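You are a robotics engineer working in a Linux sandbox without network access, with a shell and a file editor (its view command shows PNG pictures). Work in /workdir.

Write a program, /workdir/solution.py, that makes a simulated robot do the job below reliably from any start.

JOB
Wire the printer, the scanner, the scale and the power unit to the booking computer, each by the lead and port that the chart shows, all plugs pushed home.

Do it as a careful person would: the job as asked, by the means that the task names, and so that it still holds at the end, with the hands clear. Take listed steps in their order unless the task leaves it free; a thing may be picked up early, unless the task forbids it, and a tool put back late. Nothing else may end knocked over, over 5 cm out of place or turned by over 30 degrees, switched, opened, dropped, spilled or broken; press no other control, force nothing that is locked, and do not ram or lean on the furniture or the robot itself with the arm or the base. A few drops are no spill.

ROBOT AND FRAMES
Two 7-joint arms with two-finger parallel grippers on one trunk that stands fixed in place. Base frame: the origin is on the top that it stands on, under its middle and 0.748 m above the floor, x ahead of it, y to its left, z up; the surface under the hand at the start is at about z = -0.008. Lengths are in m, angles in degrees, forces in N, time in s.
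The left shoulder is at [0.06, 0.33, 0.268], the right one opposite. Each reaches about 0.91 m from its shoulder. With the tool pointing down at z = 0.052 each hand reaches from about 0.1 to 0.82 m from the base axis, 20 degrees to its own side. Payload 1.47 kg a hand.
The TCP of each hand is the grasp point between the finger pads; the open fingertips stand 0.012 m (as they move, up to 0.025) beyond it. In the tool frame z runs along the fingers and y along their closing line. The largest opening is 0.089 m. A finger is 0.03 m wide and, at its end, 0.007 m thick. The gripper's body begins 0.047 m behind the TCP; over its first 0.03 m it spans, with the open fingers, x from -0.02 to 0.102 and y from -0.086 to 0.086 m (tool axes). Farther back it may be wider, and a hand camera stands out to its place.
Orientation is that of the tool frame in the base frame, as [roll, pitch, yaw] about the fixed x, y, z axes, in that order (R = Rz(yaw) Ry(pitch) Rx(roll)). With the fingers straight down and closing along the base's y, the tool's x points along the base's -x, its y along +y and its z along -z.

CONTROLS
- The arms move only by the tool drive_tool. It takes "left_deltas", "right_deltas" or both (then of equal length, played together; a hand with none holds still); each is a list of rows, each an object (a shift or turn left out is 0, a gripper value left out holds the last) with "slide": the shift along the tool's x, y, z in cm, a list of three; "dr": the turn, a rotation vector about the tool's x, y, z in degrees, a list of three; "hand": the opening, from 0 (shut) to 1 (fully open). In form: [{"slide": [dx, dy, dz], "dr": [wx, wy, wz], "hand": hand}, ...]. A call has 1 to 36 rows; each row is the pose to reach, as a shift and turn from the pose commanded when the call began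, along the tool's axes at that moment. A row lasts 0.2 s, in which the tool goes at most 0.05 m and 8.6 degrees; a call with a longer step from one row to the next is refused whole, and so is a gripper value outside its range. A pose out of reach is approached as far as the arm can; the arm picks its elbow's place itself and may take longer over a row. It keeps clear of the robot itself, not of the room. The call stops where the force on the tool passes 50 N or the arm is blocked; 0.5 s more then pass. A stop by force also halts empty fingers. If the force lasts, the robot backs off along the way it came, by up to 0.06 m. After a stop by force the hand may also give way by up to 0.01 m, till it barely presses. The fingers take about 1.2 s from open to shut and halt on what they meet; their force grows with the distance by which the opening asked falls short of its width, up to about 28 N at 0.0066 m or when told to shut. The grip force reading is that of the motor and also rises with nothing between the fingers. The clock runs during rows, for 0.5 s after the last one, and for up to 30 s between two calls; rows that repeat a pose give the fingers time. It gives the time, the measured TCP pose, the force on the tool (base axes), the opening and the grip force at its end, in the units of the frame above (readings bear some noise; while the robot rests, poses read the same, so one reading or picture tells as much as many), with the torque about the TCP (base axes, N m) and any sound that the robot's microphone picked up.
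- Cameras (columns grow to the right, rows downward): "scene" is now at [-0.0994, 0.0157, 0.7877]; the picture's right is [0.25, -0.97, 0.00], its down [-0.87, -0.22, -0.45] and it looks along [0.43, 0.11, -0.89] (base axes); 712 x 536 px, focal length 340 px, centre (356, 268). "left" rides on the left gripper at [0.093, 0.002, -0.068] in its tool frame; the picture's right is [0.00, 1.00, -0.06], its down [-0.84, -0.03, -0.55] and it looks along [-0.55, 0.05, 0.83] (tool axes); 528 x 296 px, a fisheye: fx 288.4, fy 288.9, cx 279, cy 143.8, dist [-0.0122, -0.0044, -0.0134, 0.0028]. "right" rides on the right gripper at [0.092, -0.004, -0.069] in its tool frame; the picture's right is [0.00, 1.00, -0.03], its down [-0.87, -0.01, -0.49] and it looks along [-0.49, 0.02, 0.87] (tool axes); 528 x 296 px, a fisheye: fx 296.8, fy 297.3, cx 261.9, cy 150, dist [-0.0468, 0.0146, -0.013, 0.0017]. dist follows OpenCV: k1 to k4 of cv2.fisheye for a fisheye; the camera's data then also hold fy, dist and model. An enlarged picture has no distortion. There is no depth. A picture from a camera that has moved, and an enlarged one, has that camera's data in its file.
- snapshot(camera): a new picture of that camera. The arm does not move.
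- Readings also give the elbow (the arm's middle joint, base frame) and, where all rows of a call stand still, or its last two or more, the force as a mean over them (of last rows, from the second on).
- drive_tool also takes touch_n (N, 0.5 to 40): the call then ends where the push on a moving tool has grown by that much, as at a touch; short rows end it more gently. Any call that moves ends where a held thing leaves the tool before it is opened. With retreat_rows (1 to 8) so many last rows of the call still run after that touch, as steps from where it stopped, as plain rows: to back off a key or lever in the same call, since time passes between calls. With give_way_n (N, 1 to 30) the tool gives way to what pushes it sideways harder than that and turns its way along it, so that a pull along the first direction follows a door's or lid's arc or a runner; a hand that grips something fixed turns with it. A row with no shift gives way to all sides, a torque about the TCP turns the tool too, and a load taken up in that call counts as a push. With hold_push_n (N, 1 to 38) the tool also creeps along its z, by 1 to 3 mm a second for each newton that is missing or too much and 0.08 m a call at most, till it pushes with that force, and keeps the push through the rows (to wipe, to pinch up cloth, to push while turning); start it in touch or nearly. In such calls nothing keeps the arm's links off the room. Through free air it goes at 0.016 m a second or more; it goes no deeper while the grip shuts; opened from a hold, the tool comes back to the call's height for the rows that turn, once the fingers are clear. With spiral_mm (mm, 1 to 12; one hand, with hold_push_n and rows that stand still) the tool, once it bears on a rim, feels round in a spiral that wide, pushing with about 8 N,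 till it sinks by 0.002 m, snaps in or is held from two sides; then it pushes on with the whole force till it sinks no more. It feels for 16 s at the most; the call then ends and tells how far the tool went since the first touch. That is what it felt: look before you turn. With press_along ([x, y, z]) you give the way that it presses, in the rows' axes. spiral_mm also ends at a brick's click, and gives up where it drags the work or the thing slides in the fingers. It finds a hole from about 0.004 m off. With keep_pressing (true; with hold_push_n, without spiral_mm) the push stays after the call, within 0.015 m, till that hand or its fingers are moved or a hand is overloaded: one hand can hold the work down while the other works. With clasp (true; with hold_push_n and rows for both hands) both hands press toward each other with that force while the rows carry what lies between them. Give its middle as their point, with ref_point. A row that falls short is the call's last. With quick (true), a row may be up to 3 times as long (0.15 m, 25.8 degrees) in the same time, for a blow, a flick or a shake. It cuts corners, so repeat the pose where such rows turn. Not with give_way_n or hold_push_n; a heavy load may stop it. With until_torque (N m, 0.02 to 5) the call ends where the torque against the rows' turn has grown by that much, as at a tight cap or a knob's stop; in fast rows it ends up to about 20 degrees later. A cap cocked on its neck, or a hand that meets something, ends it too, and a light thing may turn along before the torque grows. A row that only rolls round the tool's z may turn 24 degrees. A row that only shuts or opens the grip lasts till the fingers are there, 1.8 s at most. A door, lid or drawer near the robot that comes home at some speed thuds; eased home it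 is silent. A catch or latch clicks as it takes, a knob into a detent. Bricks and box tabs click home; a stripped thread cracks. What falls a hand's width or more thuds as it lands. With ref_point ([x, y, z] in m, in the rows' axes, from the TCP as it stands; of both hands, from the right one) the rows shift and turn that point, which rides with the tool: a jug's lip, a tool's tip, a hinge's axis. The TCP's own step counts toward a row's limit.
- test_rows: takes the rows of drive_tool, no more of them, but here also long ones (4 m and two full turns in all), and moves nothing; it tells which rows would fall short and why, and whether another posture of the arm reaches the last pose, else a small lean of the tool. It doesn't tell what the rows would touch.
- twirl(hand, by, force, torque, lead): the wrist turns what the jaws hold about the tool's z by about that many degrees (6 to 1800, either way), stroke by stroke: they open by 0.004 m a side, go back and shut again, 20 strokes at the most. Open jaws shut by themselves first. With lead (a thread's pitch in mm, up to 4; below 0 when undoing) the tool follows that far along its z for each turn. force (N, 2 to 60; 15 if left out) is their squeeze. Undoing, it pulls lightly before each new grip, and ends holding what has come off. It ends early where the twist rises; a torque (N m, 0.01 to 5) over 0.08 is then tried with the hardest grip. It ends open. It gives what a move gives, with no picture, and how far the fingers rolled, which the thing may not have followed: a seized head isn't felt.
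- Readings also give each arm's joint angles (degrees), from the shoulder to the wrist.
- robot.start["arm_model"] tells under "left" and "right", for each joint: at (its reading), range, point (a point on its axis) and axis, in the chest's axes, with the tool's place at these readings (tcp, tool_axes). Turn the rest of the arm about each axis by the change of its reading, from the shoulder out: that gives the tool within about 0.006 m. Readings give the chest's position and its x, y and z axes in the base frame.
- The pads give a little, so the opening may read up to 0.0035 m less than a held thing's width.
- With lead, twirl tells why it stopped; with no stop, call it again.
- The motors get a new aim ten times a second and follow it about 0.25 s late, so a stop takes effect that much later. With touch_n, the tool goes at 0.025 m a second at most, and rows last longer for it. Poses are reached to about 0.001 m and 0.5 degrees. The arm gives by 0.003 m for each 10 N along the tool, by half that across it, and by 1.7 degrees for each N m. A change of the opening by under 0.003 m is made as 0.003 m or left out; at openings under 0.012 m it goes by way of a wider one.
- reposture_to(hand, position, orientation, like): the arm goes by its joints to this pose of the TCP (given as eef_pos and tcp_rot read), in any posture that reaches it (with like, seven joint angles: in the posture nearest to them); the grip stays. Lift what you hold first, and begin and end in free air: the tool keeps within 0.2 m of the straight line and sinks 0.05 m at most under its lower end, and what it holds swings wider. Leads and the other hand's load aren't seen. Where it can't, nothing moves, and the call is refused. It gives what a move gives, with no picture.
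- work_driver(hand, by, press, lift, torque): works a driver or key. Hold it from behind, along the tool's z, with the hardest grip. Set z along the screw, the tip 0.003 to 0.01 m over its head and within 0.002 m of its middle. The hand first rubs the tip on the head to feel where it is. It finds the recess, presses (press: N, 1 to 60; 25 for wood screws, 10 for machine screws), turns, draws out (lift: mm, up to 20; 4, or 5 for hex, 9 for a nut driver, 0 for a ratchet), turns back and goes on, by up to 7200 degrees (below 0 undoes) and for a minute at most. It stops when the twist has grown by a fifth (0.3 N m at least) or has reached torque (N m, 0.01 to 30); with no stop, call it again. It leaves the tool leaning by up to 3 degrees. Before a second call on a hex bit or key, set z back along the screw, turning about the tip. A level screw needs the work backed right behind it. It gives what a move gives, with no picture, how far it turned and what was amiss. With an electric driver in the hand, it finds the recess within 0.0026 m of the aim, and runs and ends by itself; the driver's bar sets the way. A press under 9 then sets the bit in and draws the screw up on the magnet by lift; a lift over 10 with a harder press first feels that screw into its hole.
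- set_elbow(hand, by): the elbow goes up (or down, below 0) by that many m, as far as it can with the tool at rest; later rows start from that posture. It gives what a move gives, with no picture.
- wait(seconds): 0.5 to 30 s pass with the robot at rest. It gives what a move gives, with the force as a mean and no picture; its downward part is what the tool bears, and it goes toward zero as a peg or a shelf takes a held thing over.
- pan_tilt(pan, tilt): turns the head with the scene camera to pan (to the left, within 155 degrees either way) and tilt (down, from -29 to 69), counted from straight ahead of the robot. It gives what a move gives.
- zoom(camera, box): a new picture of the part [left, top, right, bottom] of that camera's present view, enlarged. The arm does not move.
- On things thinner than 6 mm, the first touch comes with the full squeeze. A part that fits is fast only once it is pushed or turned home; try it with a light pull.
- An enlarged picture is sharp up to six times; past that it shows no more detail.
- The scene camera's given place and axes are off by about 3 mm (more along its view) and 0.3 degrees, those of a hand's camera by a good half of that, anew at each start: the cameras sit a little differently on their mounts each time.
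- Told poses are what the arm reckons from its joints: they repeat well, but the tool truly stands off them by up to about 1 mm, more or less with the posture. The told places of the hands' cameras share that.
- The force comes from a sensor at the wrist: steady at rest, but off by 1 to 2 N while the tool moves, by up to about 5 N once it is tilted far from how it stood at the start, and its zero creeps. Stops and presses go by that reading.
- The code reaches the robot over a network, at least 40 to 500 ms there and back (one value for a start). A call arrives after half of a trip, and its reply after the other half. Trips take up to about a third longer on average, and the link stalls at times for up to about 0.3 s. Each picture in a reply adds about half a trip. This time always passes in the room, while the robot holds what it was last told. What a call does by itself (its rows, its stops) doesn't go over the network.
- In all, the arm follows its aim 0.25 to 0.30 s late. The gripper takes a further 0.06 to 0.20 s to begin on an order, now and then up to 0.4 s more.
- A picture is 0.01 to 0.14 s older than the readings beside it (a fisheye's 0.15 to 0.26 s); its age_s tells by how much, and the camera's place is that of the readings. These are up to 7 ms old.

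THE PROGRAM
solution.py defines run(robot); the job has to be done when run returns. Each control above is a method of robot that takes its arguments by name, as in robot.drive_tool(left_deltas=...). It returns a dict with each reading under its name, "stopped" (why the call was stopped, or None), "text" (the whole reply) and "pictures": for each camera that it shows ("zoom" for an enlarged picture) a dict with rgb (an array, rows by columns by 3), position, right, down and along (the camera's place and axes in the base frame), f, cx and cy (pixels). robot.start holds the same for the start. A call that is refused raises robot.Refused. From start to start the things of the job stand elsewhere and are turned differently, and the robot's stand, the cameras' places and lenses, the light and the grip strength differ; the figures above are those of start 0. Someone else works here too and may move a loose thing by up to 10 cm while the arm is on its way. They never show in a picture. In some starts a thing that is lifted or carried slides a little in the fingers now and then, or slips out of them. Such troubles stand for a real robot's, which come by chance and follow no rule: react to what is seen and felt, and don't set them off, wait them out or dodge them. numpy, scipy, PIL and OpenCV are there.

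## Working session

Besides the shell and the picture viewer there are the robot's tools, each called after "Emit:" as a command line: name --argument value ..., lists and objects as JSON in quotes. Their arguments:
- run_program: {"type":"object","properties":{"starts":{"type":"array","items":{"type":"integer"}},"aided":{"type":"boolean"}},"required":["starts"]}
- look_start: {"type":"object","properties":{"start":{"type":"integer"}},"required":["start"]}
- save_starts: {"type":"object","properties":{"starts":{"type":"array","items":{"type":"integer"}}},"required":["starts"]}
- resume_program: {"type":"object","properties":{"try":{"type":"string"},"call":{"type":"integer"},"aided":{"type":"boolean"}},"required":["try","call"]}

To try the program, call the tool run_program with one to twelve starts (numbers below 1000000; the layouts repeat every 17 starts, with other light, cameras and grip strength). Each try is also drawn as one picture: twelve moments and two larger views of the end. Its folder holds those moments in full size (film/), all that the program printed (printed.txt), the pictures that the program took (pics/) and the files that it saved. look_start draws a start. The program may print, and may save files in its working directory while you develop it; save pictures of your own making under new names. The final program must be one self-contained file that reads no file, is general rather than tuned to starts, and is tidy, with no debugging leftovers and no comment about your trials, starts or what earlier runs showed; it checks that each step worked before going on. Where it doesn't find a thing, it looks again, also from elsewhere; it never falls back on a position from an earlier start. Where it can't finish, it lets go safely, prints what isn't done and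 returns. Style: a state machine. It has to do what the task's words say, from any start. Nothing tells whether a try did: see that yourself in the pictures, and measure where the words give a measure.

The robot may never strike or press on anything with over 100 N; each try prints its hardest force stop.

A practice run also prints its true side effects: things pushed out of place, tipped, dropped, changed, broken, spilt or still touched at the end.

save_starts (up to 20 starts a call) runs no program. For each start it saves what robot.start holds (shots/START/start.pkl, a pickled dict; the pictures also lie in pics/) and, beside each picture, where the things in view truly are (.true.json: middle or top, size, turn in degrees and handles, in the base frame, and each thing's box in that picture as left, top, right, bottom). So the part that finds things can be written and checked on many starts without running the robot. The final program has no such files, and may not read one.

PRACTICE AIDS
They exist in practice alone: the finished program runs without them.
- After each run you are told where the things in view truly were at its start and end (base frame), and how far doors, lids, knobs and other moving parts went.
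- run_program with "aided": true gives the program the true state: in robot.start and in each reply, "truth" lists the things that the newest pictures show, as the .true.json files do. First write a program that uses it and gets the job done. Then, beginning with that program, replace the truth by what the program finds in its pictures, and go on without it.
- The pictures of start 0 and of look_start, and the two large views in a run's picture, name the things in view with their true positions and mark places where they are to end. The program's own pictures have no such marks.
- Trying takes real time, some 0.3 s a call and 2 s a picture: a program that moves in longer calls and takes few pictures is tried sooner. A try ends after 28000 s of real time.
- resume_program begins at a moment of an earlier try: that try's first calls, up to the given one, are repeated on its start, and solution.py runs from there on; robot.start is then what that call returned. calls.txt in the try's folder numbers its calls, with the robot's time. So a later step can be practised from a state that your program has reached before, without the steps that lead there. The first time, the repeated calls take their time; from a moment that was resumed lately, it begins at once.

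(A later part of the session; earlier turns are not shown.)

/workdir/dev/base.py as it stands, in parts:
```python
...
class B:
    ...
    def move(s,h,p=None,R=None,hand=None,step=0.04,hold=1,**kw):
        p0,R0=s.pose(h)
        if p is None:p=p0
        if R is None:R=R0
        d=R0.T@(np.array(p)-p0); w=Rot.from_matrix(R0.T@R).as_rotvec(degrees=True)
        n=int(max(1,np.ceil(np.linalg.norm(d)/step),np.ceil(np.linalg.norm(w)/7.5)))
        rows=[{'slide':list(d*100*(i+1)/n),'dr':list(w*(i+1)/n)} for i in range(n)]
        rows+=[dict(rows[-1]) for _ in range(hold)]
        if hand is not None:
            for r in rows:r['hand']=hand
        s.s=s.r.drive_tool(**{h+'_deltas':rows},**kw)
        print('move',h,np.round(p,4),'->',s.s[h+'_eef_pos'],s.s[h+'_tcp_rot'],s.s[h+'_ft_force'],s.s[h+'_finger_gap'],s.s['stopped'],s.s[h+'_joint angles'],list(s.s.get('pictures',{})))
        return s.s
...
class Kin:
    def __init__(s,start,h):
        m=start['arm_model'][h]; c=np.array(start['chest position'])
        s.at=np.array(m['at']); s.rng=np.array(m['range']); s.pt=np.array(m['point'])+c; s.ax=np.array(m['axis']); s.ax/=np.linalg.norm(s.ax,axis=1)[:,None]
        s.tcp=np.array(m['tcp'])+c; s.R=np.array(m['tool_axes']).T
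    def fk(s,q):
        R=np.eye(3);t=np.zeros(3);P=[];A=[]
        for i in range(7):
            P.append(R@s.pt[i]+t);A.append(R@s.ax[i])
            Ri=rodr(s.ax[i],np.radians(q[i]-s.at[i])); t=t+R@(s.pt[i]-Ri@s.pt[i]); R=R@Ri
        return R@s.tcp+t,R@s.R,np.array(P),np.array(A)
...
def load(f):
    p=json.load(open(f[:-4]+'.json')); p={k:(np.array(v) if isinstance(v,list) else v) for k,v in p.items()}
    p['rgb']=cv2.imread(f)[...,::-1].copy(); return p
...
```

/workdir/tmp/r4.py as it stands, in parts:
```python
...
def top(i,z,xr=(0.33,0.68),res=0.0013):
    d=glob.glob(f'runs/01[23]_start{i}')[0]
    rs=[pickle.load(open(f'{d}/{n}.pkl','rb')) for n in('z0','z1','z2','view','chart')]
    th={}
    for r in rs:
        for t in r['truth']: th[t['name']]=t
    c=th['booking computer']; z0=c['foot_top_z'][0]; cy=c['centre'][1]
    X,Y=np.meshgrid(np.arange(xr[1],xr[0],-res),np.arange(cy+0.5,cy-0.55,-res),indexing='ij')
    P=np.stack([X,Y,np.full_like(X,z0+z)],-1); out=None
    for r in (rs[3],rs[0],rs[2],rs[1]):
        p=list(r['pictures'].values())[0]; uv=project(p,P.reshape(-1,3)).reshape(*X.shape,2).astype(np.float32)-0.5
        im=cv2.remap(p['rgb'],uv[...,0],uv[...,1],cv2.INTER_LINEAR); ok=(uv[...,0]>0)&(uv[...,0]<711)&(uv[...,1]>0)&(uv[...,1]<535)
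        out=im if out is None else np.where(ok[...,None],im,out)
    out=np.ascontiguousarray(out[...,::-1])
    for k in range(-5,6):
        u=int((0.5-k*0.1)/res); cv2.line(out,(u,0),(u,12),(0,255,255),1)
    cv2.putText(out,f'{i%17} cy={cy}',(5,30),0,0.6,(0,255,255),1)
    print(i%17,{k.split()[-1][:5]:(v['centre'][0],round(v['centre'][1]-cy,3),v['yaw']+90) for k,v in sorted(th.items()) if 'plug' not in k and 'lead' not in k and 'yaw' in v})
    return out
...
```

View /workdir/tmp/m0.png

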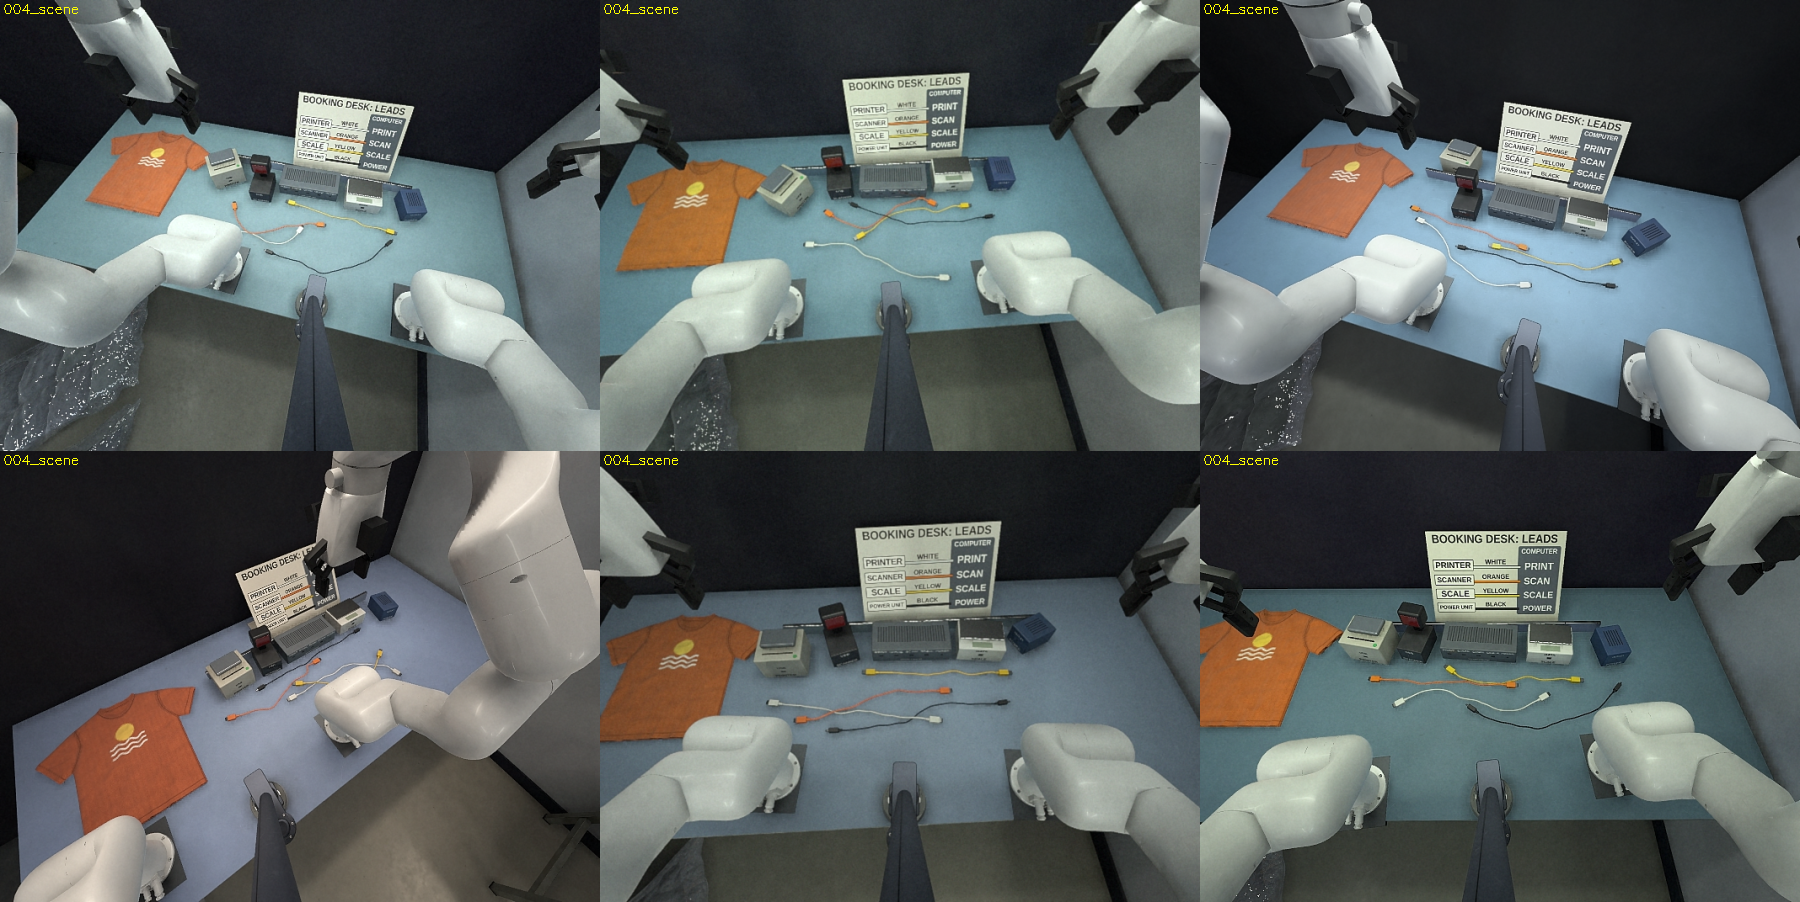

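View /workdir/tmp/m1.png

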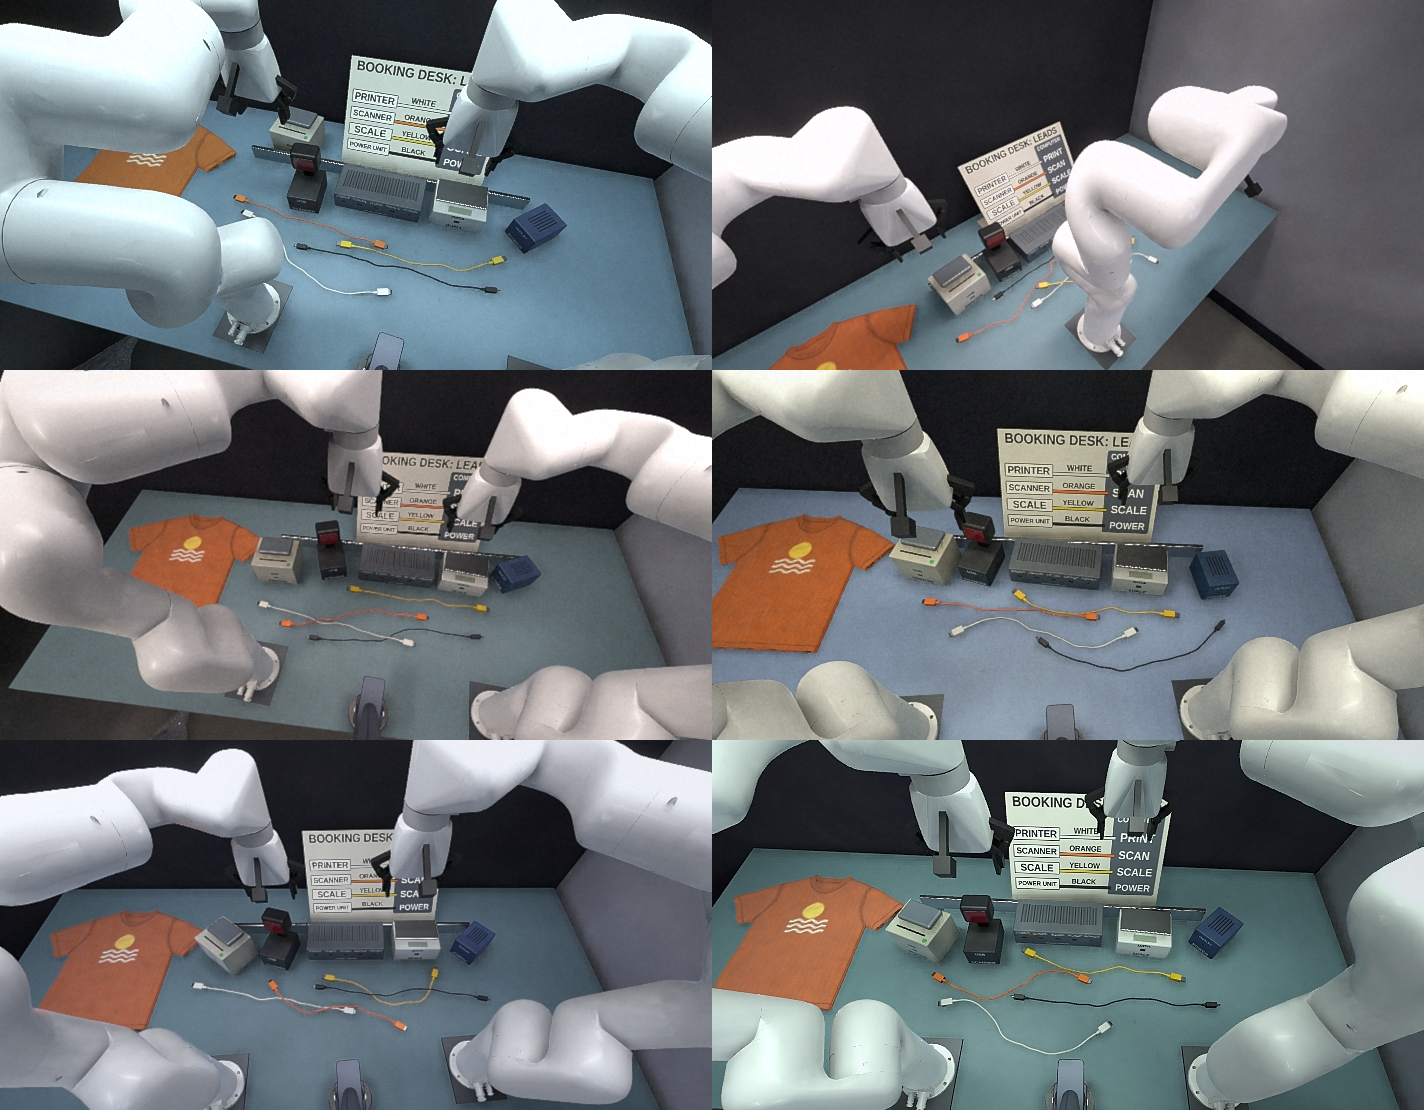

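```bash
cd /workdir && cat > dev/layouts.py <<'E'
import glob,pickle,json,re,os
def gather():
    L={i:{} for i in range(17)}
    def add(i,things):
        for t in things:
            if 'yaw' not in t: continue
            k=t['name']
            if 'plug' in k: k+=' L' if 0<(t['yaw']+90)%360<180 else ' R'
            L[i%17][k]=(t['centre'][0],t['centre'][1],(t['yaw']+270)%360-180)
    for f in glob.glob('/workdir/shots/*/pics/*.true.json'): add(int(f.split('/')[3]),json.load(open(f))['things'])
    for f in glob.glob('/workdir/runs/01[23]_start*/*.pkl'): add(int(re.search(r'start(\d+)',f)[1]),pickle.load(open(f,'rb'))['truth'])
    return L
if __name__=='__main__':
    L=gather(); pickle.dump(L,open('/workdir/dev/layouts.pkl','wb'))
    for i in L: print(i,{k.split()[-1][:5]:v for k,v in sorted(L[i].items()) if 'plug' not in k})
E
python dev/layouts.py; python - <<'E'
import re
s=open('/workdir/tmp/r4.py').read()
s=s.replace("c=th['booking computer']; z0=c['foot_top_z'][0]; cy=c['centre'][1]","L=pickle.load(open('dev/layouts.pkl','rb'))[i%17]; z0=th['black plug']['foot_top_z'][0]; cy=L.get('booking computer',(0,L['desk scale'][1]+0.22))[1]")
s=re.sub(r"    print\(i%17.*\n","",s)
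open('/workdir/tmp/r4.py','w').write(s)
E
python tmp/r4.py
```

```text
0 {'compu': (0.469, 0.112, 3.0), 'scale': (0.454, -0.111, 4.0), 'scann': (0.403, 0.295, 5.0), 'print': (0.442, 0.469, 36.0), 'chart': (0.637, 0.001, 3.0)}
1 {'compu': (0.462, -0.062, -1.0), 'scale': (0.483, -0.291, -2.0), 'scann': (0.45, 0.161, 11.0), 'print': (0.431, 0.303, 24.0)}
2 {'compu': (0.488, -0.039, 4.0), 'scale': (0.479, -0.261, -5.0), 'scann': (0.475, 0.155, 4.0), 'unit': (0.501, -0.42, 8.0), 'print': (0.413, 0.326, 41.0), 'chart': (0.646, -0.089, 4.0)}
3 {'scale': (0.461, -0.087, -3.0), 'scann': (0.475, 0.335, -8.0), 'print': (0.444, 0.48, -4.0), 'chart': (0.635, 0.06, 0.0)}
4 {'compu': (0.462, -0.044, -5.0), 'scale': (0.468, -0.26, -2.0), 'scann': (0.479, 0.149, 3.0), 'chart': (0.64, -0.117, -1.0)}
5 {'compu': (0.465, -0.05, -4.0), 'scale': (0.442, -0.269, 0.0), 'scann': (0.425, 0.169, 2.0), 'unit': (0.391, -0.428, -1.0), 'print': (0.432, 0.321, -15.0)}
6 {'compu': (0.466, 0.134, 4.0), 'scale': (0.49, -0.083, 4.0), 'scann': (0.41, 0.331, 7.0), 'print': (0.588, 0.432, -3.0), 'chart': (0.647, 0.079, 5.0)}
7 {'scale': (0.439, -0.658, 0.0), 'scann': (0.434, -0.251, -6.0), 'unit': (0.389, -0.842, -11.0), 'print': (0.435, -0.103, 4.0)}
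8 {'compu': (0.47, -0.012, 3.0), 'scale': (0.475, -0.227, -2.0), 'scann': (0.449, 0.203, 21.0), 'print': (0.403, 0.367, 5.0), 'chart': (0.644, -0.063, 6.0)}
9 {'compu': (0.473, -0.011, -11.0), 'scale': (0.438, -0.231, -11.0), 'scann': (0.492, 0.192, -21.0), 'chart': (0.631, -0.082, -6.0)}
10 {'compu': (0.474, -0.02, -4.0), 'scale': (0.458, -0.242, -4.0), 'scann': (0.458, 0.187, -21.0), 'print': (0.471, 0.347, -43.0)}
11 {'compu': (0.474, 0.045, -2.0), 'scale': (0.445, -0.187, -5.0), 'scann': (0.406, 0.244, 0.0), 'chart': (0.629, -0.024, -1.0)}
12 {'compu': (0.476, -0.251, 4.0), 'scann': (0.432, -0.059, 5.0), 'print': (0.467, 0.077, 7.0), 'chart': (0.663, -0.288, 4.0)}
13 {'compu': (0.481, 0.038, 5.0), 'scale': (0.48, -0.18, -3.0), 'scann': (0.443, 0.233, 7.0), 'print': (0.434, 0.376, 3.0)}
14 {'compu': (0.465, 0.02, 2.0), 'scale': (0.457, -0.202, 1.0), 'scann': (0.454, 0.212, -1.0), 'unit': (0.474, -0.351, -2.0), 'print': (0.406, 0.382, 37.0), 'chart': (0.632, -0.059, 2.0)}
15 {'compu': (0.466, 0.111, 1.0), 'scale': (0.456, -0.099, 4.0), 'scann': (0.449, 0.306, -6.0), 'print': (0.455, 0.434, -3.0), 'chart': (0.639, 0.038, 1.0)}
16 {'compu': (0.458, -0.407, -1.0), 'scann': (0.446, -0.21, 3.0), 'print': (0.458, -0.069, 3.0)}Traceback (most recent call last):
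  File "/workdir/tmp/r4.py", line 21, in <module>
    ims=[top(i,0.05) for i in range(17,34)]; ims.append(ims[0]*0)
         ~~~^^^^^^^^
  File "/workdir/tmp/r4.py", line 9, in top
    L=pickle.load(open('dev/layouts.pkl','rb'))[i%17]; z0=th['black plug']['foot_top_z'][0]; cy=L.get('booking computer',(0,L['desk scale'][1]+0.22))[1]
                                                                                                                            ~^^^^^^^^^^^^^^
KeyError: 'desk scale'
```

```bash
cd /workdir && sed -i "s/cy=L.get('booking computer',(0,L\['desk scale'\]\[1\]+0.22))\[1\]/cy=L['booking computer'][1] if 'booking computer' in L else L['desk scale'][1]+0.22/" tmp/r4.py && python tmp/r4.py && python -c "
import pickle
for n in ('view','z0','z1','z2','chart'):
    r=pickle.load(open(f'runs/012_start25/{n}.pkl','rb')); print(n,[t['name'] for t in r['truth']])
" && echo ok
```

```text
view ['white lead', 'white plug', 'white plug', 'orange lead', 'orange plug', 'orange plug', 'yellow lead', 'yellow plug', 'yellow plug', 'black lead', 'black plug', 'black plug']
z0 ['white lead', 'white plug', 'white plug', 'orange lead', 'orange plug', 'orange plug', 'yellow lead', 'yellow plug', 'yellow plug', 'black lead', 'black plug', 'black plug']
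z1 ['white lead', 'white plug', 'white plug', 'orange lead', 'orange plug', 'orange plug', 'yellow lead', 'yellow plug', 'yellow plug', 'black lead', 'black plug', 'black plug']
z2 ['white lead', 'white plug', 'white plug', 'orange lead', 'orange plug', 'orange plug', 'yellow lead', 'yellow plug', 'yellow plug', 'black lead', 'black plug', 'black plug']
chart ['white lead', 'white plug', 'white plug', 'orange lead', 'orange plug', 'orange plug', 'yellow lead', 'yellow plug', 'yellow plug', 'black lead', 'black plug', 'black plug']
ok
```

View /workdir/tmp/m0.png

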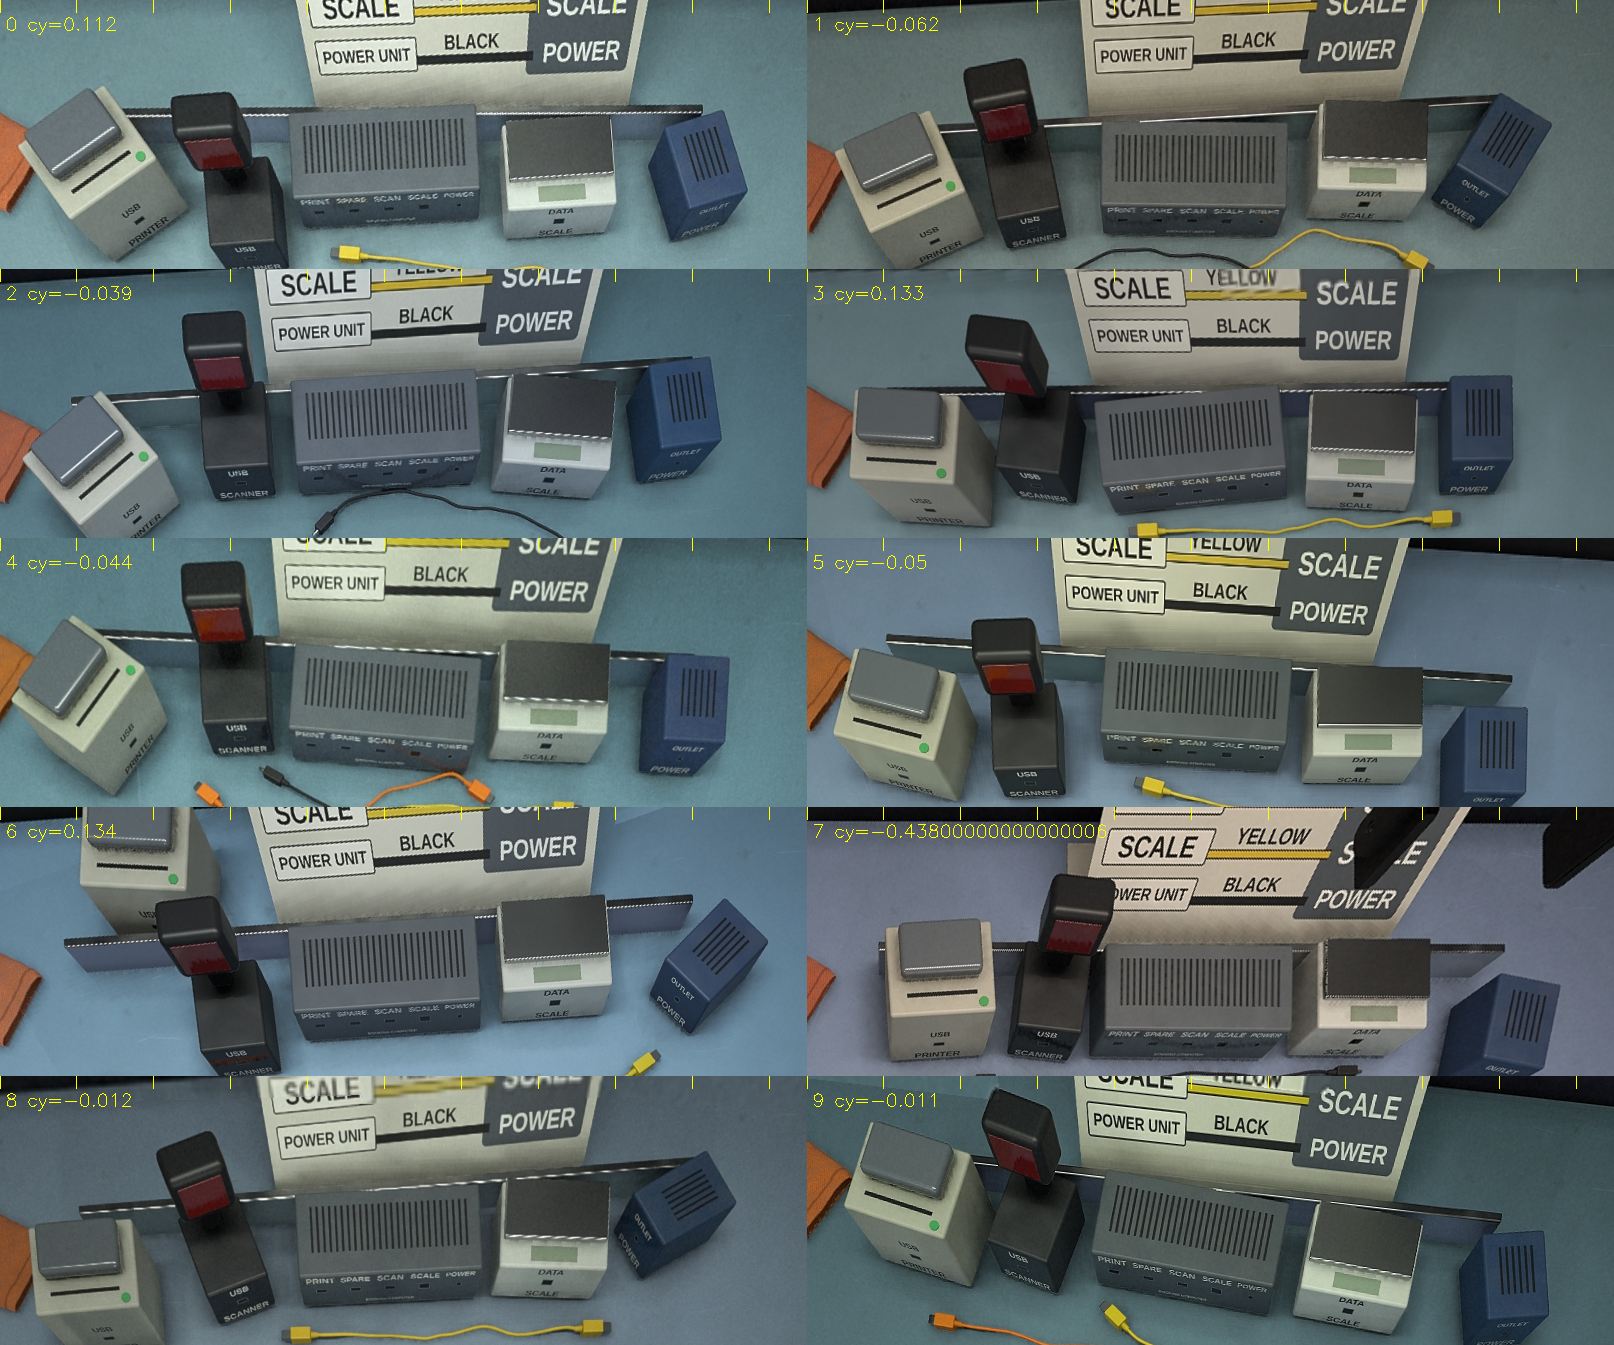

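View /workdir/tmp/m1.png

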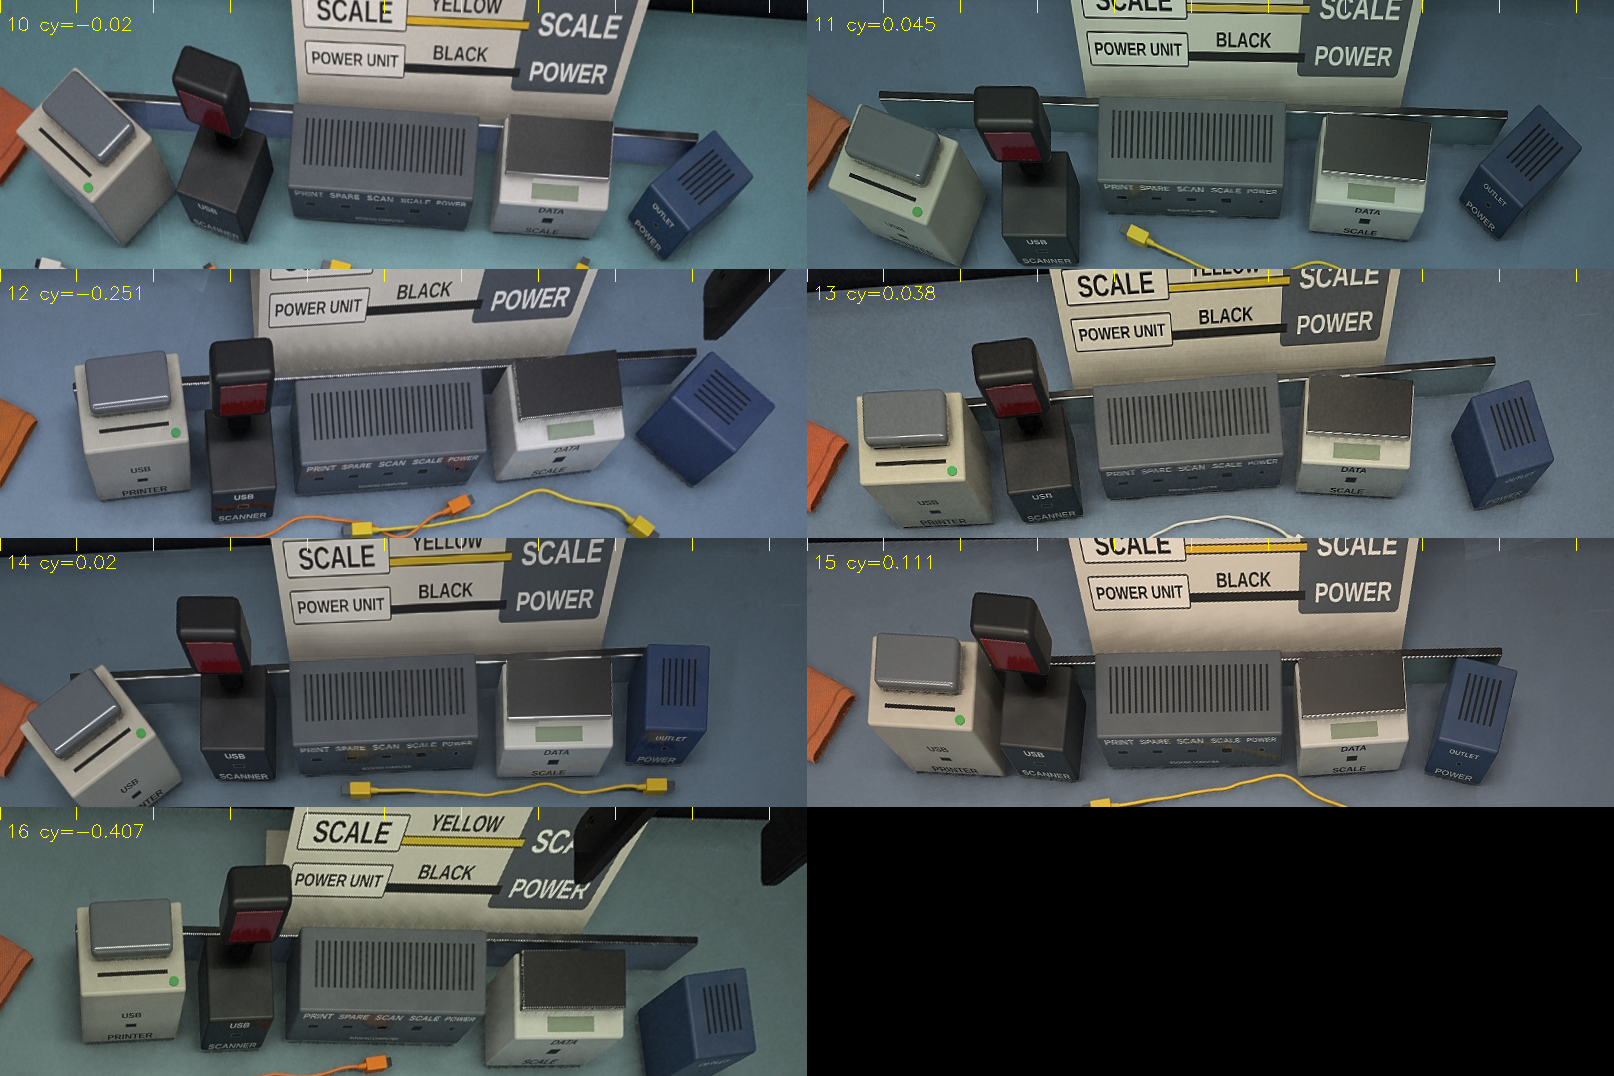

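```bash
cd /workdir && cat > tmp/wrap.py <<'E'
import pickle,numpy as np
L=pickle.load(open('dev/layouts.pkl','rb'))
w=lambda a:(a+180)%360-180
off={'white plug L':.33,'white plug R':.092,'orange plug L':.19,'orange plug R':0,'yellow plug L':-.046,'yellow plug R':-.22,'black plug L':-.092,'black plug R':-.36}
for i in L:
    l=L[i]; cy=l['booking computer'][1] if 'booking computer' in l else l['desk scale'][1]+.22
    hd=l.get('wiring chart',(0,0,0))[2]; out=[]
    for k,o in off.items():
        if k not in l: out.append(k+'?'); continue
        x,y,h=l[k]; best=[]
        for arm,sy in(('l',.33),('r',-.33)):
            a=np.array([x-.06,y-sy]); b=np.array([.40-.06,cy+o-sy])
            if max(np.linalg.norm(a),np.linalg.norm(b))>.70: continue
            az1=np.degrees(np.arctan2(a[1],a[0]));az2=np.degrees(np.arctan2(b[1],b[0]))
            r1=h-az1; r2=hd-az2
            for c in(-180,180):
                best.append((max(abs(r1-c),abs(r2-c))-175,arm,round(r1),round(r2),round(np.linalg.norm(a),2),round(np.linalg.norm(b),2)))
        b=min(best)
        if b[0]>-5 or b[4]<.22: out.append(f'{k[0]}{k[-1]}:{b[0]:.0f} {b[1]} {b[2]}>{b[3]} r{b[4]},{b[5]}')
    print(i,' | '.join(out))
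d=pickle.load(open('shots/0/start.pkl','rb'))
import sys; sys.path.insert(0,'dev')
from base import *
for h in('left','right'):
    k=Kin(d,h); p,R,P,A=k.fk(np.zeros(7)); print(h,p.round(4),R.round(2).tolist()); print(np.c_[P.round(4),A.round(2)])
E
python tmp/wrap.py
```

```text
0 wL:20 l 28>-15 r0.25,0.36 | oL:-3 l 13>8 r0.25,0.34 | bL:-40 l 141>45 r0.16,0.46
1 wR:-42 r -178>-47 r0.17,0.5 | oL:-26 l 107>31 r0.2,0.4 | yR:-3 r -111>-8 r0.31,0.34 | bR:20 r -154>15 r0.22,0.35
2 yR:-3 r -105>-8 r0.21,0.35 | bR:20 r -116>15 r0.23,0.35
3 wL:26 l 108>-21 r0.2,0.37 | oL:4 l 134>1 r0.16,0.34
4 wL:-1 l 104>6 r0.21,0.34 | wR:-44 r -176>-49 r0.17,0.51 | bR:16 r -77>11 r0.24,0.35
5 wL:-3 l 144>8 r0.16,0.34 | yR:-5 r -156>-10 r0.17,0.35 | bR:18 r -50>13 r0.28,0.35
6 wL:22 l 55>-17 r0.28,0.37 | oL:-1 l 55>6 r0.33,0.34 | bL:-40 l 110>45 r0.19,0.45
7 wR:8 r -84>3 r0.32,0.34 | oR:23 r -73>18 r0.28,0.36 | yR:-4 r 9>44 r0.36,0.47 | bR:46 r -41>54 r0.45,0.58
8 wL:-3 l 71>8 r0.21,0.34 | oL:-25 l 111>30 r0.15,0.37 | bL:-53 l 141>58 r0.18,0.55 | bR:18 r -93>13 r0.22,0.34
9 wL:9 l 136>-4 r0.25,0.34 | bR:6 r -27>1 r0.23,0.34
10 wL:2 l 56>3 r0.32,0.34 | bR:13 r -84>8 r0.21,0.34
11 wL:14 l 107>-9 r0.18,0.34 | bR:1 r -83>-4 r0.19,0.34
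12 wR:-18 r -128>-23 r0.15,0.38 | oR:-4 r -60>-9 r0.34,0.35 | yL:7 r 74>-2 r0.32,0.34 | yR:32 r -84>27 r0.41,0.37 | bL:-1 r 51>6 r0.32,0.34 | bR:45 r -40>44 r0.38,0.44
13 wL:11 l 130>-6 r0.21,0.34 | oL:-12 l 96>17 r0.17,0.35 | bR:4 r -98>-1 r0.24,0.34
14 wL:6 l 89>-1 r0.14,0.34 | oL:-16 l 122>21 r0.11,0.36 | bR:9 r -98>4 r0.19,0.34
15 wL:22 l 74>-17 r0.31,0.36 | oL:-1 l 106>6 r0.19,0.34 | bL:-38 l 204>43 r0.19,0.46
16 wR:2 r -86>-3 r0.18,0.34 | oR:18 r -67>13 r0.32,0.35 | yR:16 r -11>41 r0.45,0.45 | bR:41 r -36>52 r0.44,0.55
left [-0.0409  0.33    1.1503] [[-1.0, -0.0, -0.0], [0.0, -1.0, -0.0], [-0.0, -0.0, 1.0]]
[[ 0.0601  0.3299  0.2679  0.      0.     -1.    ]
 [ 0.0601  0.3299  0.2679  0.      1.      0.    ]
 [ 0.0602  0.3299  0.5609 -0.      0.     -1.    ]
 [ 0.1126  0.3299  0.561   0.      1.      0.    ]
 [ 0.0352  0.3299  0.9035 -0.      0.     -1.    ]
 [ 0.0352  0.3299  0.9035  0.      1.      0.    ]
 [-0.0408  0.33    1.0005  0.      0.     -1.    ]]
right [-0.0408 -0.3302  1.1502] [[-1.0, -0.0, 0.0], [0.0, -1.0, -0.0], [0.0, -0.0, 1.0]]
[[ 0.0601 -0.3301  0.2679  0.      0.      1.    ]
 [ 0.0601 -0.3301  0.2679  0.      1.      0.    ]
 [ 0.0601 -0.3301  0.5609  0.     -0.      1.    ]
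 [ 0.1126 -0.3301  0.5609  0.      1.      0.    ]
 [ 0.0352 -0.3301  0.9034  0.     -0.      1.    ]
 [ 0.0352 -0.3301  0.9034  0.      1.      0.    ]
 [-0.0408 -0.3301  1.0004  0.     -0.      1.    ]]
```

```bash
cd /workdir && mkdir -p src && cat > src/a_head.py <<'E'
"""Wires the printer, scanner, scale and power unit to the booking computer as the chart shows."""
import itertools
from dataclasses import dataclass, field

import cv2
import numpy as np
from PIL import Image, ImageDraw, ImageFont
from scipy.optimize import minimize
from scipy.spatial.transform import Rotation

# ---------------------------------------------------------------- geometry

UP = np.array([0.0, 0.0, 1.0])
FINGERS_DOWN = np.diag([-1.0, 1.0, -1.0])


class StepFailed(Exception):
    """A step did not have the effect that it should have."""


def turn(axis, degrees):
    c, s = np.cos(np.radians(degrees)), np.sin(np.radians(degrees))
    i, j = {"x": (1, 2), "y": (2, 0), "z": (0, 1)}[axis]
    matrix = np.eye(3)
    matrix[i, i], matrix[i, j], matrix[j, i], matrix[j, j] = c, -s, s, c
    return matrix


def tool(heading, lean=0.0, roll=0.0):
    """Tool axes with the fingers down and the hand's camera looking along the heading."""
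    return turn("z", heading) @ turn("x", roll) @ turn("y", -lean) @ FINGERS_DOWN


def wrap(degrees):
    return (degrees + 180.0) % 360.0 - 180.0


def bearing(vector):
    return float(np.degrees(np.arctan2(vector[1], vector[0])))


def rotation_vector(matrix):
    return Rotation.from_matrix(matrix).as_rotvec(degrees=True)


def rotation_matrix(vector):
    return Rotation.from_rotvec(vector, degrees=True).as_matrix()


def poses_between(start, goal, step, turn_step):
    """Evenly spaced (position, axes) pairs after start, up to and with goal."""
    twist = rotation_vector(start[1].T @ goal[1])
    shift = goal[0] - start[0]
    count = int(np.ceil(max(np.linalg.norm(shift) / step, np.linalg.norm(twist) / turn_step, 1)))
    return [(start[0] + shift * k / count, start[1] @ rotation_matrix(twist * k / count))
            for k in range(1, count + 1)]


@dataclass
class Place:
    """A level frame: x runs along the heading and y to its left."""
    origin: np.ndarray
    heading: float

    @property
    def axes(self):
        return turn("z", self.heading)

    def at(self, x=0.0, y=0.0, z=0.0):
        return self.origin + self.axes @ (x, y, z)

    def world(self, points):
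        return self.origin + np.asarray(points) @ self.axes.T

    def local(self, points):
        return (np.asarray(points) - self.origin) @ self.axes

    def moved(self, x=0.0, y=0.0, z=0.0, degrees=0.0):
        return Place(self.at(x, y, z), self.heading + degrees)

E
cat > src/c_arm.py <<'E'

# ---------------------------------------------------------------- arms

class Linkage:
    """Kinematics of one arm: a shoulder of three joints, an elbow and an offset wrist."""

    def __init__(self, model, chest):
        self.limits = np.array(model["range"], float)
        points, axes = np.array(model["point"] + [model["tcp"]]) + chest, np.array(model["axis"], float)
        tool_axes = np.array(model["tool_axes"]).T
        for i, angle in enumerate(model["at"]):
            back = rotation_matrix(-angle * axes[i] / np.linalg.norm(axes[i]))
            points[i:] = points[i] + (points[i:] - points[i]) @ back.T
            axes[i:] = axes[i:] @ back.T
            tool_axes = back @ tool_axes
        self.signs = np.sign(axes.sum(axis=1))
        self.shoulder, self.flange = points[1], np.round(tool_axes)
        self.upper, self.fore, self.hand = np.diff(points[[1, 3, 5, 7]], axis=0) * (1, 0, 1)

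    def forward(self, angles):
        """The tool's position and axes, a point on each joint's axis, and those axes."""
        frame, point, points, axes = np.eye(3), self.shoulder, [], []
        links = {3: self.upper, 4: self.fore, 6: self.hand}
        for i, angle in enumerate(angles * self.signs):
            if i in links:
                point = point + frame @ links[i]
            points.append(point)
            axes.append(frame[:, 2 - i % 2] * self.signs[i])
            frame = frame @ turn("zy"[i % 2], angle)
        return point, frame @ self.flange, np.array(points), np.array(axes)

    def postures(self, position, axes):
        """Joint angles that give the pose, for a range of angles of the last joint."""
        upper, fore = np.linalg.norm(self.upper), np.linalg.norm(self.fore)
        straight = bearing(self.upper[::-2]) - bearing(self.fore[::-2])
        for last in np.arange(-168.0, 169.0, 6.0):
            wrist_axes = axes @ self.flange.T @ turn("z", -last)
            reach = position - wrist_axes @ self.hand - self.shoulder
            cosine = (reach @ reach - upper ** 2 - fore ** 2) / (2 * upper * fore)
            if abs(cosine) >= 1:
                continue
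            elbow = straight + np.degrees(np.arccos(cosine))
            own_reach = self.upper + turn("y", elbow) @ self.fore
            aim = turn("z", bearing(reach)) @ turn("y", bearing((reach[2], np.hypot(*reach[:2]))))
            untilt = turn("y", -bearing(own_reach[::-2]))
            forearm, hinge = (untilt @ turn("y", elbow))[:, 2], aim.T @ wrist_axes[:, 1]
            cosine = -forearm[2] * hinge[2] / (forearm[0] * np.hypot(*hinge[:2]) + 1e-12)
            if abs(cosine) >= 1:
                continue
            for side in (1, -1):
                frame = aim @ turn("z", bearing(hinge) + side * np.degrees(np.arccos(cosine))) @ untilt
                first, second, third = bearing(frame[:, 2]), np.degrees(np.arccos(frame[2, 2])), bearing(frame[2] * (-1, 1, 1))
                if abs(third) > 90:
                    first, second, third = wrap(first + 180), -second, wrap(third + 180)
                rest = (frame @ turn("y", elbow)).T @ wrist_axes
                fifth, sixth = bearing((rest[1, 1], -rest[0, 1])), bearing((rest[2, 2], -rest[2, 0]))
                yield np.array([first, second, third, elbow, fifth, sixth, last]) * self.signs

    def strain(self, angles, points):
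        """How awkward a posture is: joints near their stops, the elbow low or far to one side."""
        room = np.minimum(angles - self.limits[:, 0], self.limits[:, 1] - angles)
        reach, elbow = points[5] - self.shoulder, points[3] - self.shoulder
        elbow = elbow - reach * (elbow @ reach) / (reach @ reach)
        sideways = elbow @ np.cross(UP, reach) / np.hypot(*reach[:2])
        swivel = np.degrees(np.arcsin(min(abs(sideways) / np.linalg.norm(elbow), 1.0)))
        if room.min() < 3 or swivel > 60 or elbow[2] < 0:
            return np.inf
        return (swivel / 30) ** 2 + np.sum(np.maximum(1 - room / 20, 0) ** 2) * 4 + (angles[5] < 0)

    def route_strain(self, angles, route):
        """The worst strain when the route is followed from a posture with the least joint motion."""
        position, axes, points, hinges = self.forward(angles)
        worst = self.strain(angles, points)
        for start, goal in zip(route, route[1:]):
            for target, target_axes in poses_between(start, goal, 0.02, 5.0):
                if worst == np.inf:
                    return worst
                error = np.r_[target - position, np.radians(rotation_vector(target_axes @ axes.T))]
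                jacobian = np.vstack([np.cross(hinges, position - points).T, hinges.T])
                step = jacobian.T @ np.linalg.solve(jacobian @ jacobian.T + 1e-5 * np.eye(6), error)
                angles = angles + np.degrees(step)
                position, axes, points, hinges = self.forward(angles)
                reached = np.linalg.norm(target - position) < 0.01
                worst = max(worst, self.strain(angles, points)) if reached else np.inf
        return worst


FULL_OPENING = 0.089
FINGERTIP = 0.025
FINGER_HALF_WIDTH = 0.015
TRAVEL_HEIGHT = 0.27
PARKED = np.array([0.0, -50.0, -25.0, 105.0, 0.0, 125.0, 0.0])


class Arm:
    """One arm. It keeps track of the commanded pose, from which drive_tool counts its rows."""

    def __init__(self, robot, side):
        self.robot, self.side = robot, side
        self.linkage = Linkage(robot.start["arm_model"][side], np.array(robot.start["chest position"]))
        self.reply = robot.start
        self.aim = self.pose
        self.parked = False

    def read(self, name):
        return np.array(self.reply[f"{self.side}_{name}"], float)

    @property
    def pose(self):
        return self.position, Rotation.from_euler("xyz", self.read("tcp_rot"), degrees=True).as_matrix()

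    @property
    def position(self):
        return self.read("eef_pos")

    @property
    def force(self):
        return self.read("ft_force")

    @property
    def gap(self):
        return float(self.read("finger_gap"))

    def rows(self, poses):
        origin, axes = self.aim
        return [{"slide": (100 * axes.T @ (position - origin)).tolist(),
                 "dr": rotation_vector(axes.T @ goal).tolist()} for position, goal in poses]

    def drive(self, position=None, axes=None, gap=None, step=0.03, rest=1, **options):
        """Goes in a straight line. Tells whether nothing stopped it."""
        goal = (self.aim[0] if position is None else np.array(position, float), self.aim[1] if axes is None else axes)
        poses = poses_between(self.aim, goal, step, 7.5) + [goal] * rest
        self.parked = False
        while poses:
            batch, poses = poses[:22], poses[22:]
            rows = self.rows(batch)
            if gap is not None:
                rows[0]["hand"] = min(gap / FULL_OPENING, 1.0)
            self.reply = self.robot.drive_tool(**{f"{self.side}_deltas": rows}, **options)
            DEBUG(self, goal)
            if "out of reach" in self.reply["text"]:
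                self.aim = self.pose
                raise StepFailed(f"a pose is out of the {self.side} arm's reach")
            if self.reply["stopped"]:
                self.aim = self.pose
                return False
            self.aim = batch[-1]
        return True

    def move(self, *pose, **options):
        if not self.drive(*pose, **options):
            raise StepFailed(f"the {self.side} arm was stopped: {self.reply['stopped']}")

    def settle(self, position, axes, **options):
        """Goes to a pose in free air and takes out the error that is left."""
        self.move(position, axes, rest=2, **options)
        for _ in range(2):
            reached, reached_axes = self.pose
            if np.linalg.norm(position - reached) > 0.006:
                raise StepFailed(f"something is in the way of the {self.side} hand")
            self.move(self.aim[0] + position - reached, axes @ reached_axes.T @ self.aim[1], rest=3)

    def grip(self, gap):
        self.drive(gap=gap, rest=3)

    def can_follow(self, route):
        poses = [pose for start, goal in zip([self.aim] + route, route) for pose in poses_between(start, goal, 1.0, 45.0)]
        text = self.robot.test_rows(**{f"{self.side}_deltas": self.rows(poses)})["text"]
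        TRACE(text[:300]) if "fall short" in text else None
        return "fall short" not in text

    def rise(self):
        if self.position[2] < TRAVEL_HEIGHT - 0.01:
            self.move((*self.aim[0][:2], TRAVEL_HEIGHT))

    def take_posture(self, angles):
        """Goes by the joints, high over the desk. Tells whether it got there."""
        self.rise()
        position, axes, _, _ = self.linkage.forward(angles)
        try:
            self.reply = self.robot.reposture_to(
                hand=self.side, position=position.tolist(), like=angles.tolist(),
                orientation=Rotation.from_matrix(axes).as_euler("xyz", degrees=True).tolist())
        except self.robot.Refused as refusal:
            TRACE("refused", self.side, self.read("joint angles").round(), angles.round(), refusal)
            return False
        self.parked = False
        self.aim = self.pose
        TRACE("posture", self.side, angles.round(), self.read("joint angles").round(), self.reply["stopped"], self.reply["time_s"])
        return not self.reply["stopped"]

    def park(self):
        if not self.parked:
            self.parked = self.take_posture(PARKED)

E
cat > src/dbg.py <<'E'

import pickle, time
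VERBOSE = True
def TRACE(*a): print(*a)
def DEBUG(arm, goal):
    r = arm.reply
    ex = [l for l in r['text'].split('\n') if not l.startswith(('left_','right_','chest','head','time','left joints','right joints'))]
    if VERBOSE or r['stopped']:
        print(' ', arm.side[0], round(r['time_s']), np.round(goal[0]*1000,1).tolist(), 'e', np.round((arm.position-goal[0])*1000,1).tolist(), np.round(rotation_vector(arm.pose[1]@goal[1].T),1).tolist(), 'F', arm.force.tolist(), arm.gap, r['stopped'] or '', ex or '')
E
cat > tmp/t1.py <<'E'
import pickle,time
exec(open('src/a_head.py').read()+open('src/c_arm.py').read())
d=pickle.load(open('shots/0/start.pkl','rb'))
print(type(d['arm_model']['left']['point']))
for h,y in(('left',.44),('right',-.42)):
    k=Linkage(d['arm_model'][h],np.array(d['chest position']))
    print(k.forward(np.array(d[h+'_joint angles']))[0],d[h+'_eef_pos'],k.forward(PARKED)[0],k.forward(PARKED)[2][[3,5]])
    s=np.sign(y)
    route=[(np.array([.28,y*.9,.27]),tool(s*90)),(np.array([.28,y*.9,.02]),tool(s*90)),(np.array([.28,y*.9,.08]),tool(s*90)),(np.array([.35,y,.08]),tool(0)),(np.array([.41,y,.05]),tool(0))]
    t=time.time()
    for q in k.postures(*route[0]):
        p,R,P,_=k.forward(q); assert np.allclose(p,route[0][0]) and np.allclose(R,route[0][1])
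        c=k.route_strain(q,route)
        if c<np.inf: print(q.round(),round(c,2))
    print(time.time()-t)
E
python tmp/t1.py
```

```text
<class 'list'>
[0.34203486 0.31213246 0.34297943] [0.3418, 0.3121, 0.3433] [0.16574696 0.4411531  0.49069971] [[-0.13379427  0.35209583  0.49273283]
 [ 0.08124914  0.50039929  0.72745886]]
[ 65. -41. -49. 132. 150. -80. 120.] 4.85
[ 59. -37. -47. 131. 153. -77. 114.] 3.95
[ -88.  -34.   46.  131. -155.  -76.   36.] 3.17
[ -95.  -39.   48.  131. -152.  -78.   30.] 2.7
[-101.  -43.   49.  132. -148.  -81.   24.] 3.51
[-106.  -48.   50.  133. -145.  -84.   18.] 4.66
[-112.  -54.   50.  134. -142.  -88.   12.] 6.25
[ 34. -64. -32. 148. -28.  92. -72.] 3.67
[ 26. -60. -28. 149. -24.  89. -78.] 2.79
[ 17. -57. -23. 149. -19.  86. -84.] 2.64
0.19520783424377441
[ 0.39056062 -0.02991089  0.32922212] [0.3901, -0.0295, 0.3292] [ 0.16560403 -0.44129968  0.4906701 ] [[-0.13374269 -0.35230063  0.49270298]
 [ 0.08122905 -0.50057638  0.72741156]]
[ 24. -59. -23. 150. -20.  87. -78.] 2.8
[ 32. -62. -28. 149. -25.  90. -72.] 3.17
[-105.  -52.   49.  134. -143.  -87.   18.] 5.69
[ -99.  -47.   49.  133. -146.  -83.   24.] 4.26
[ -94.  -42.   48.  133. -150.  -80.   30.] 3.23
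[ -87.  -38.   46.  132. -153.  -78.   36.] 2.51
[ 57. -34. -44. 131. 156. -76. 114.] 3.33
[ 63. -38. -46. 132. 153. -78. 120.] 4.07
[ 70. -43. -48. 133. 149. -81. 126.] 4.99
0.1824204921722412
```

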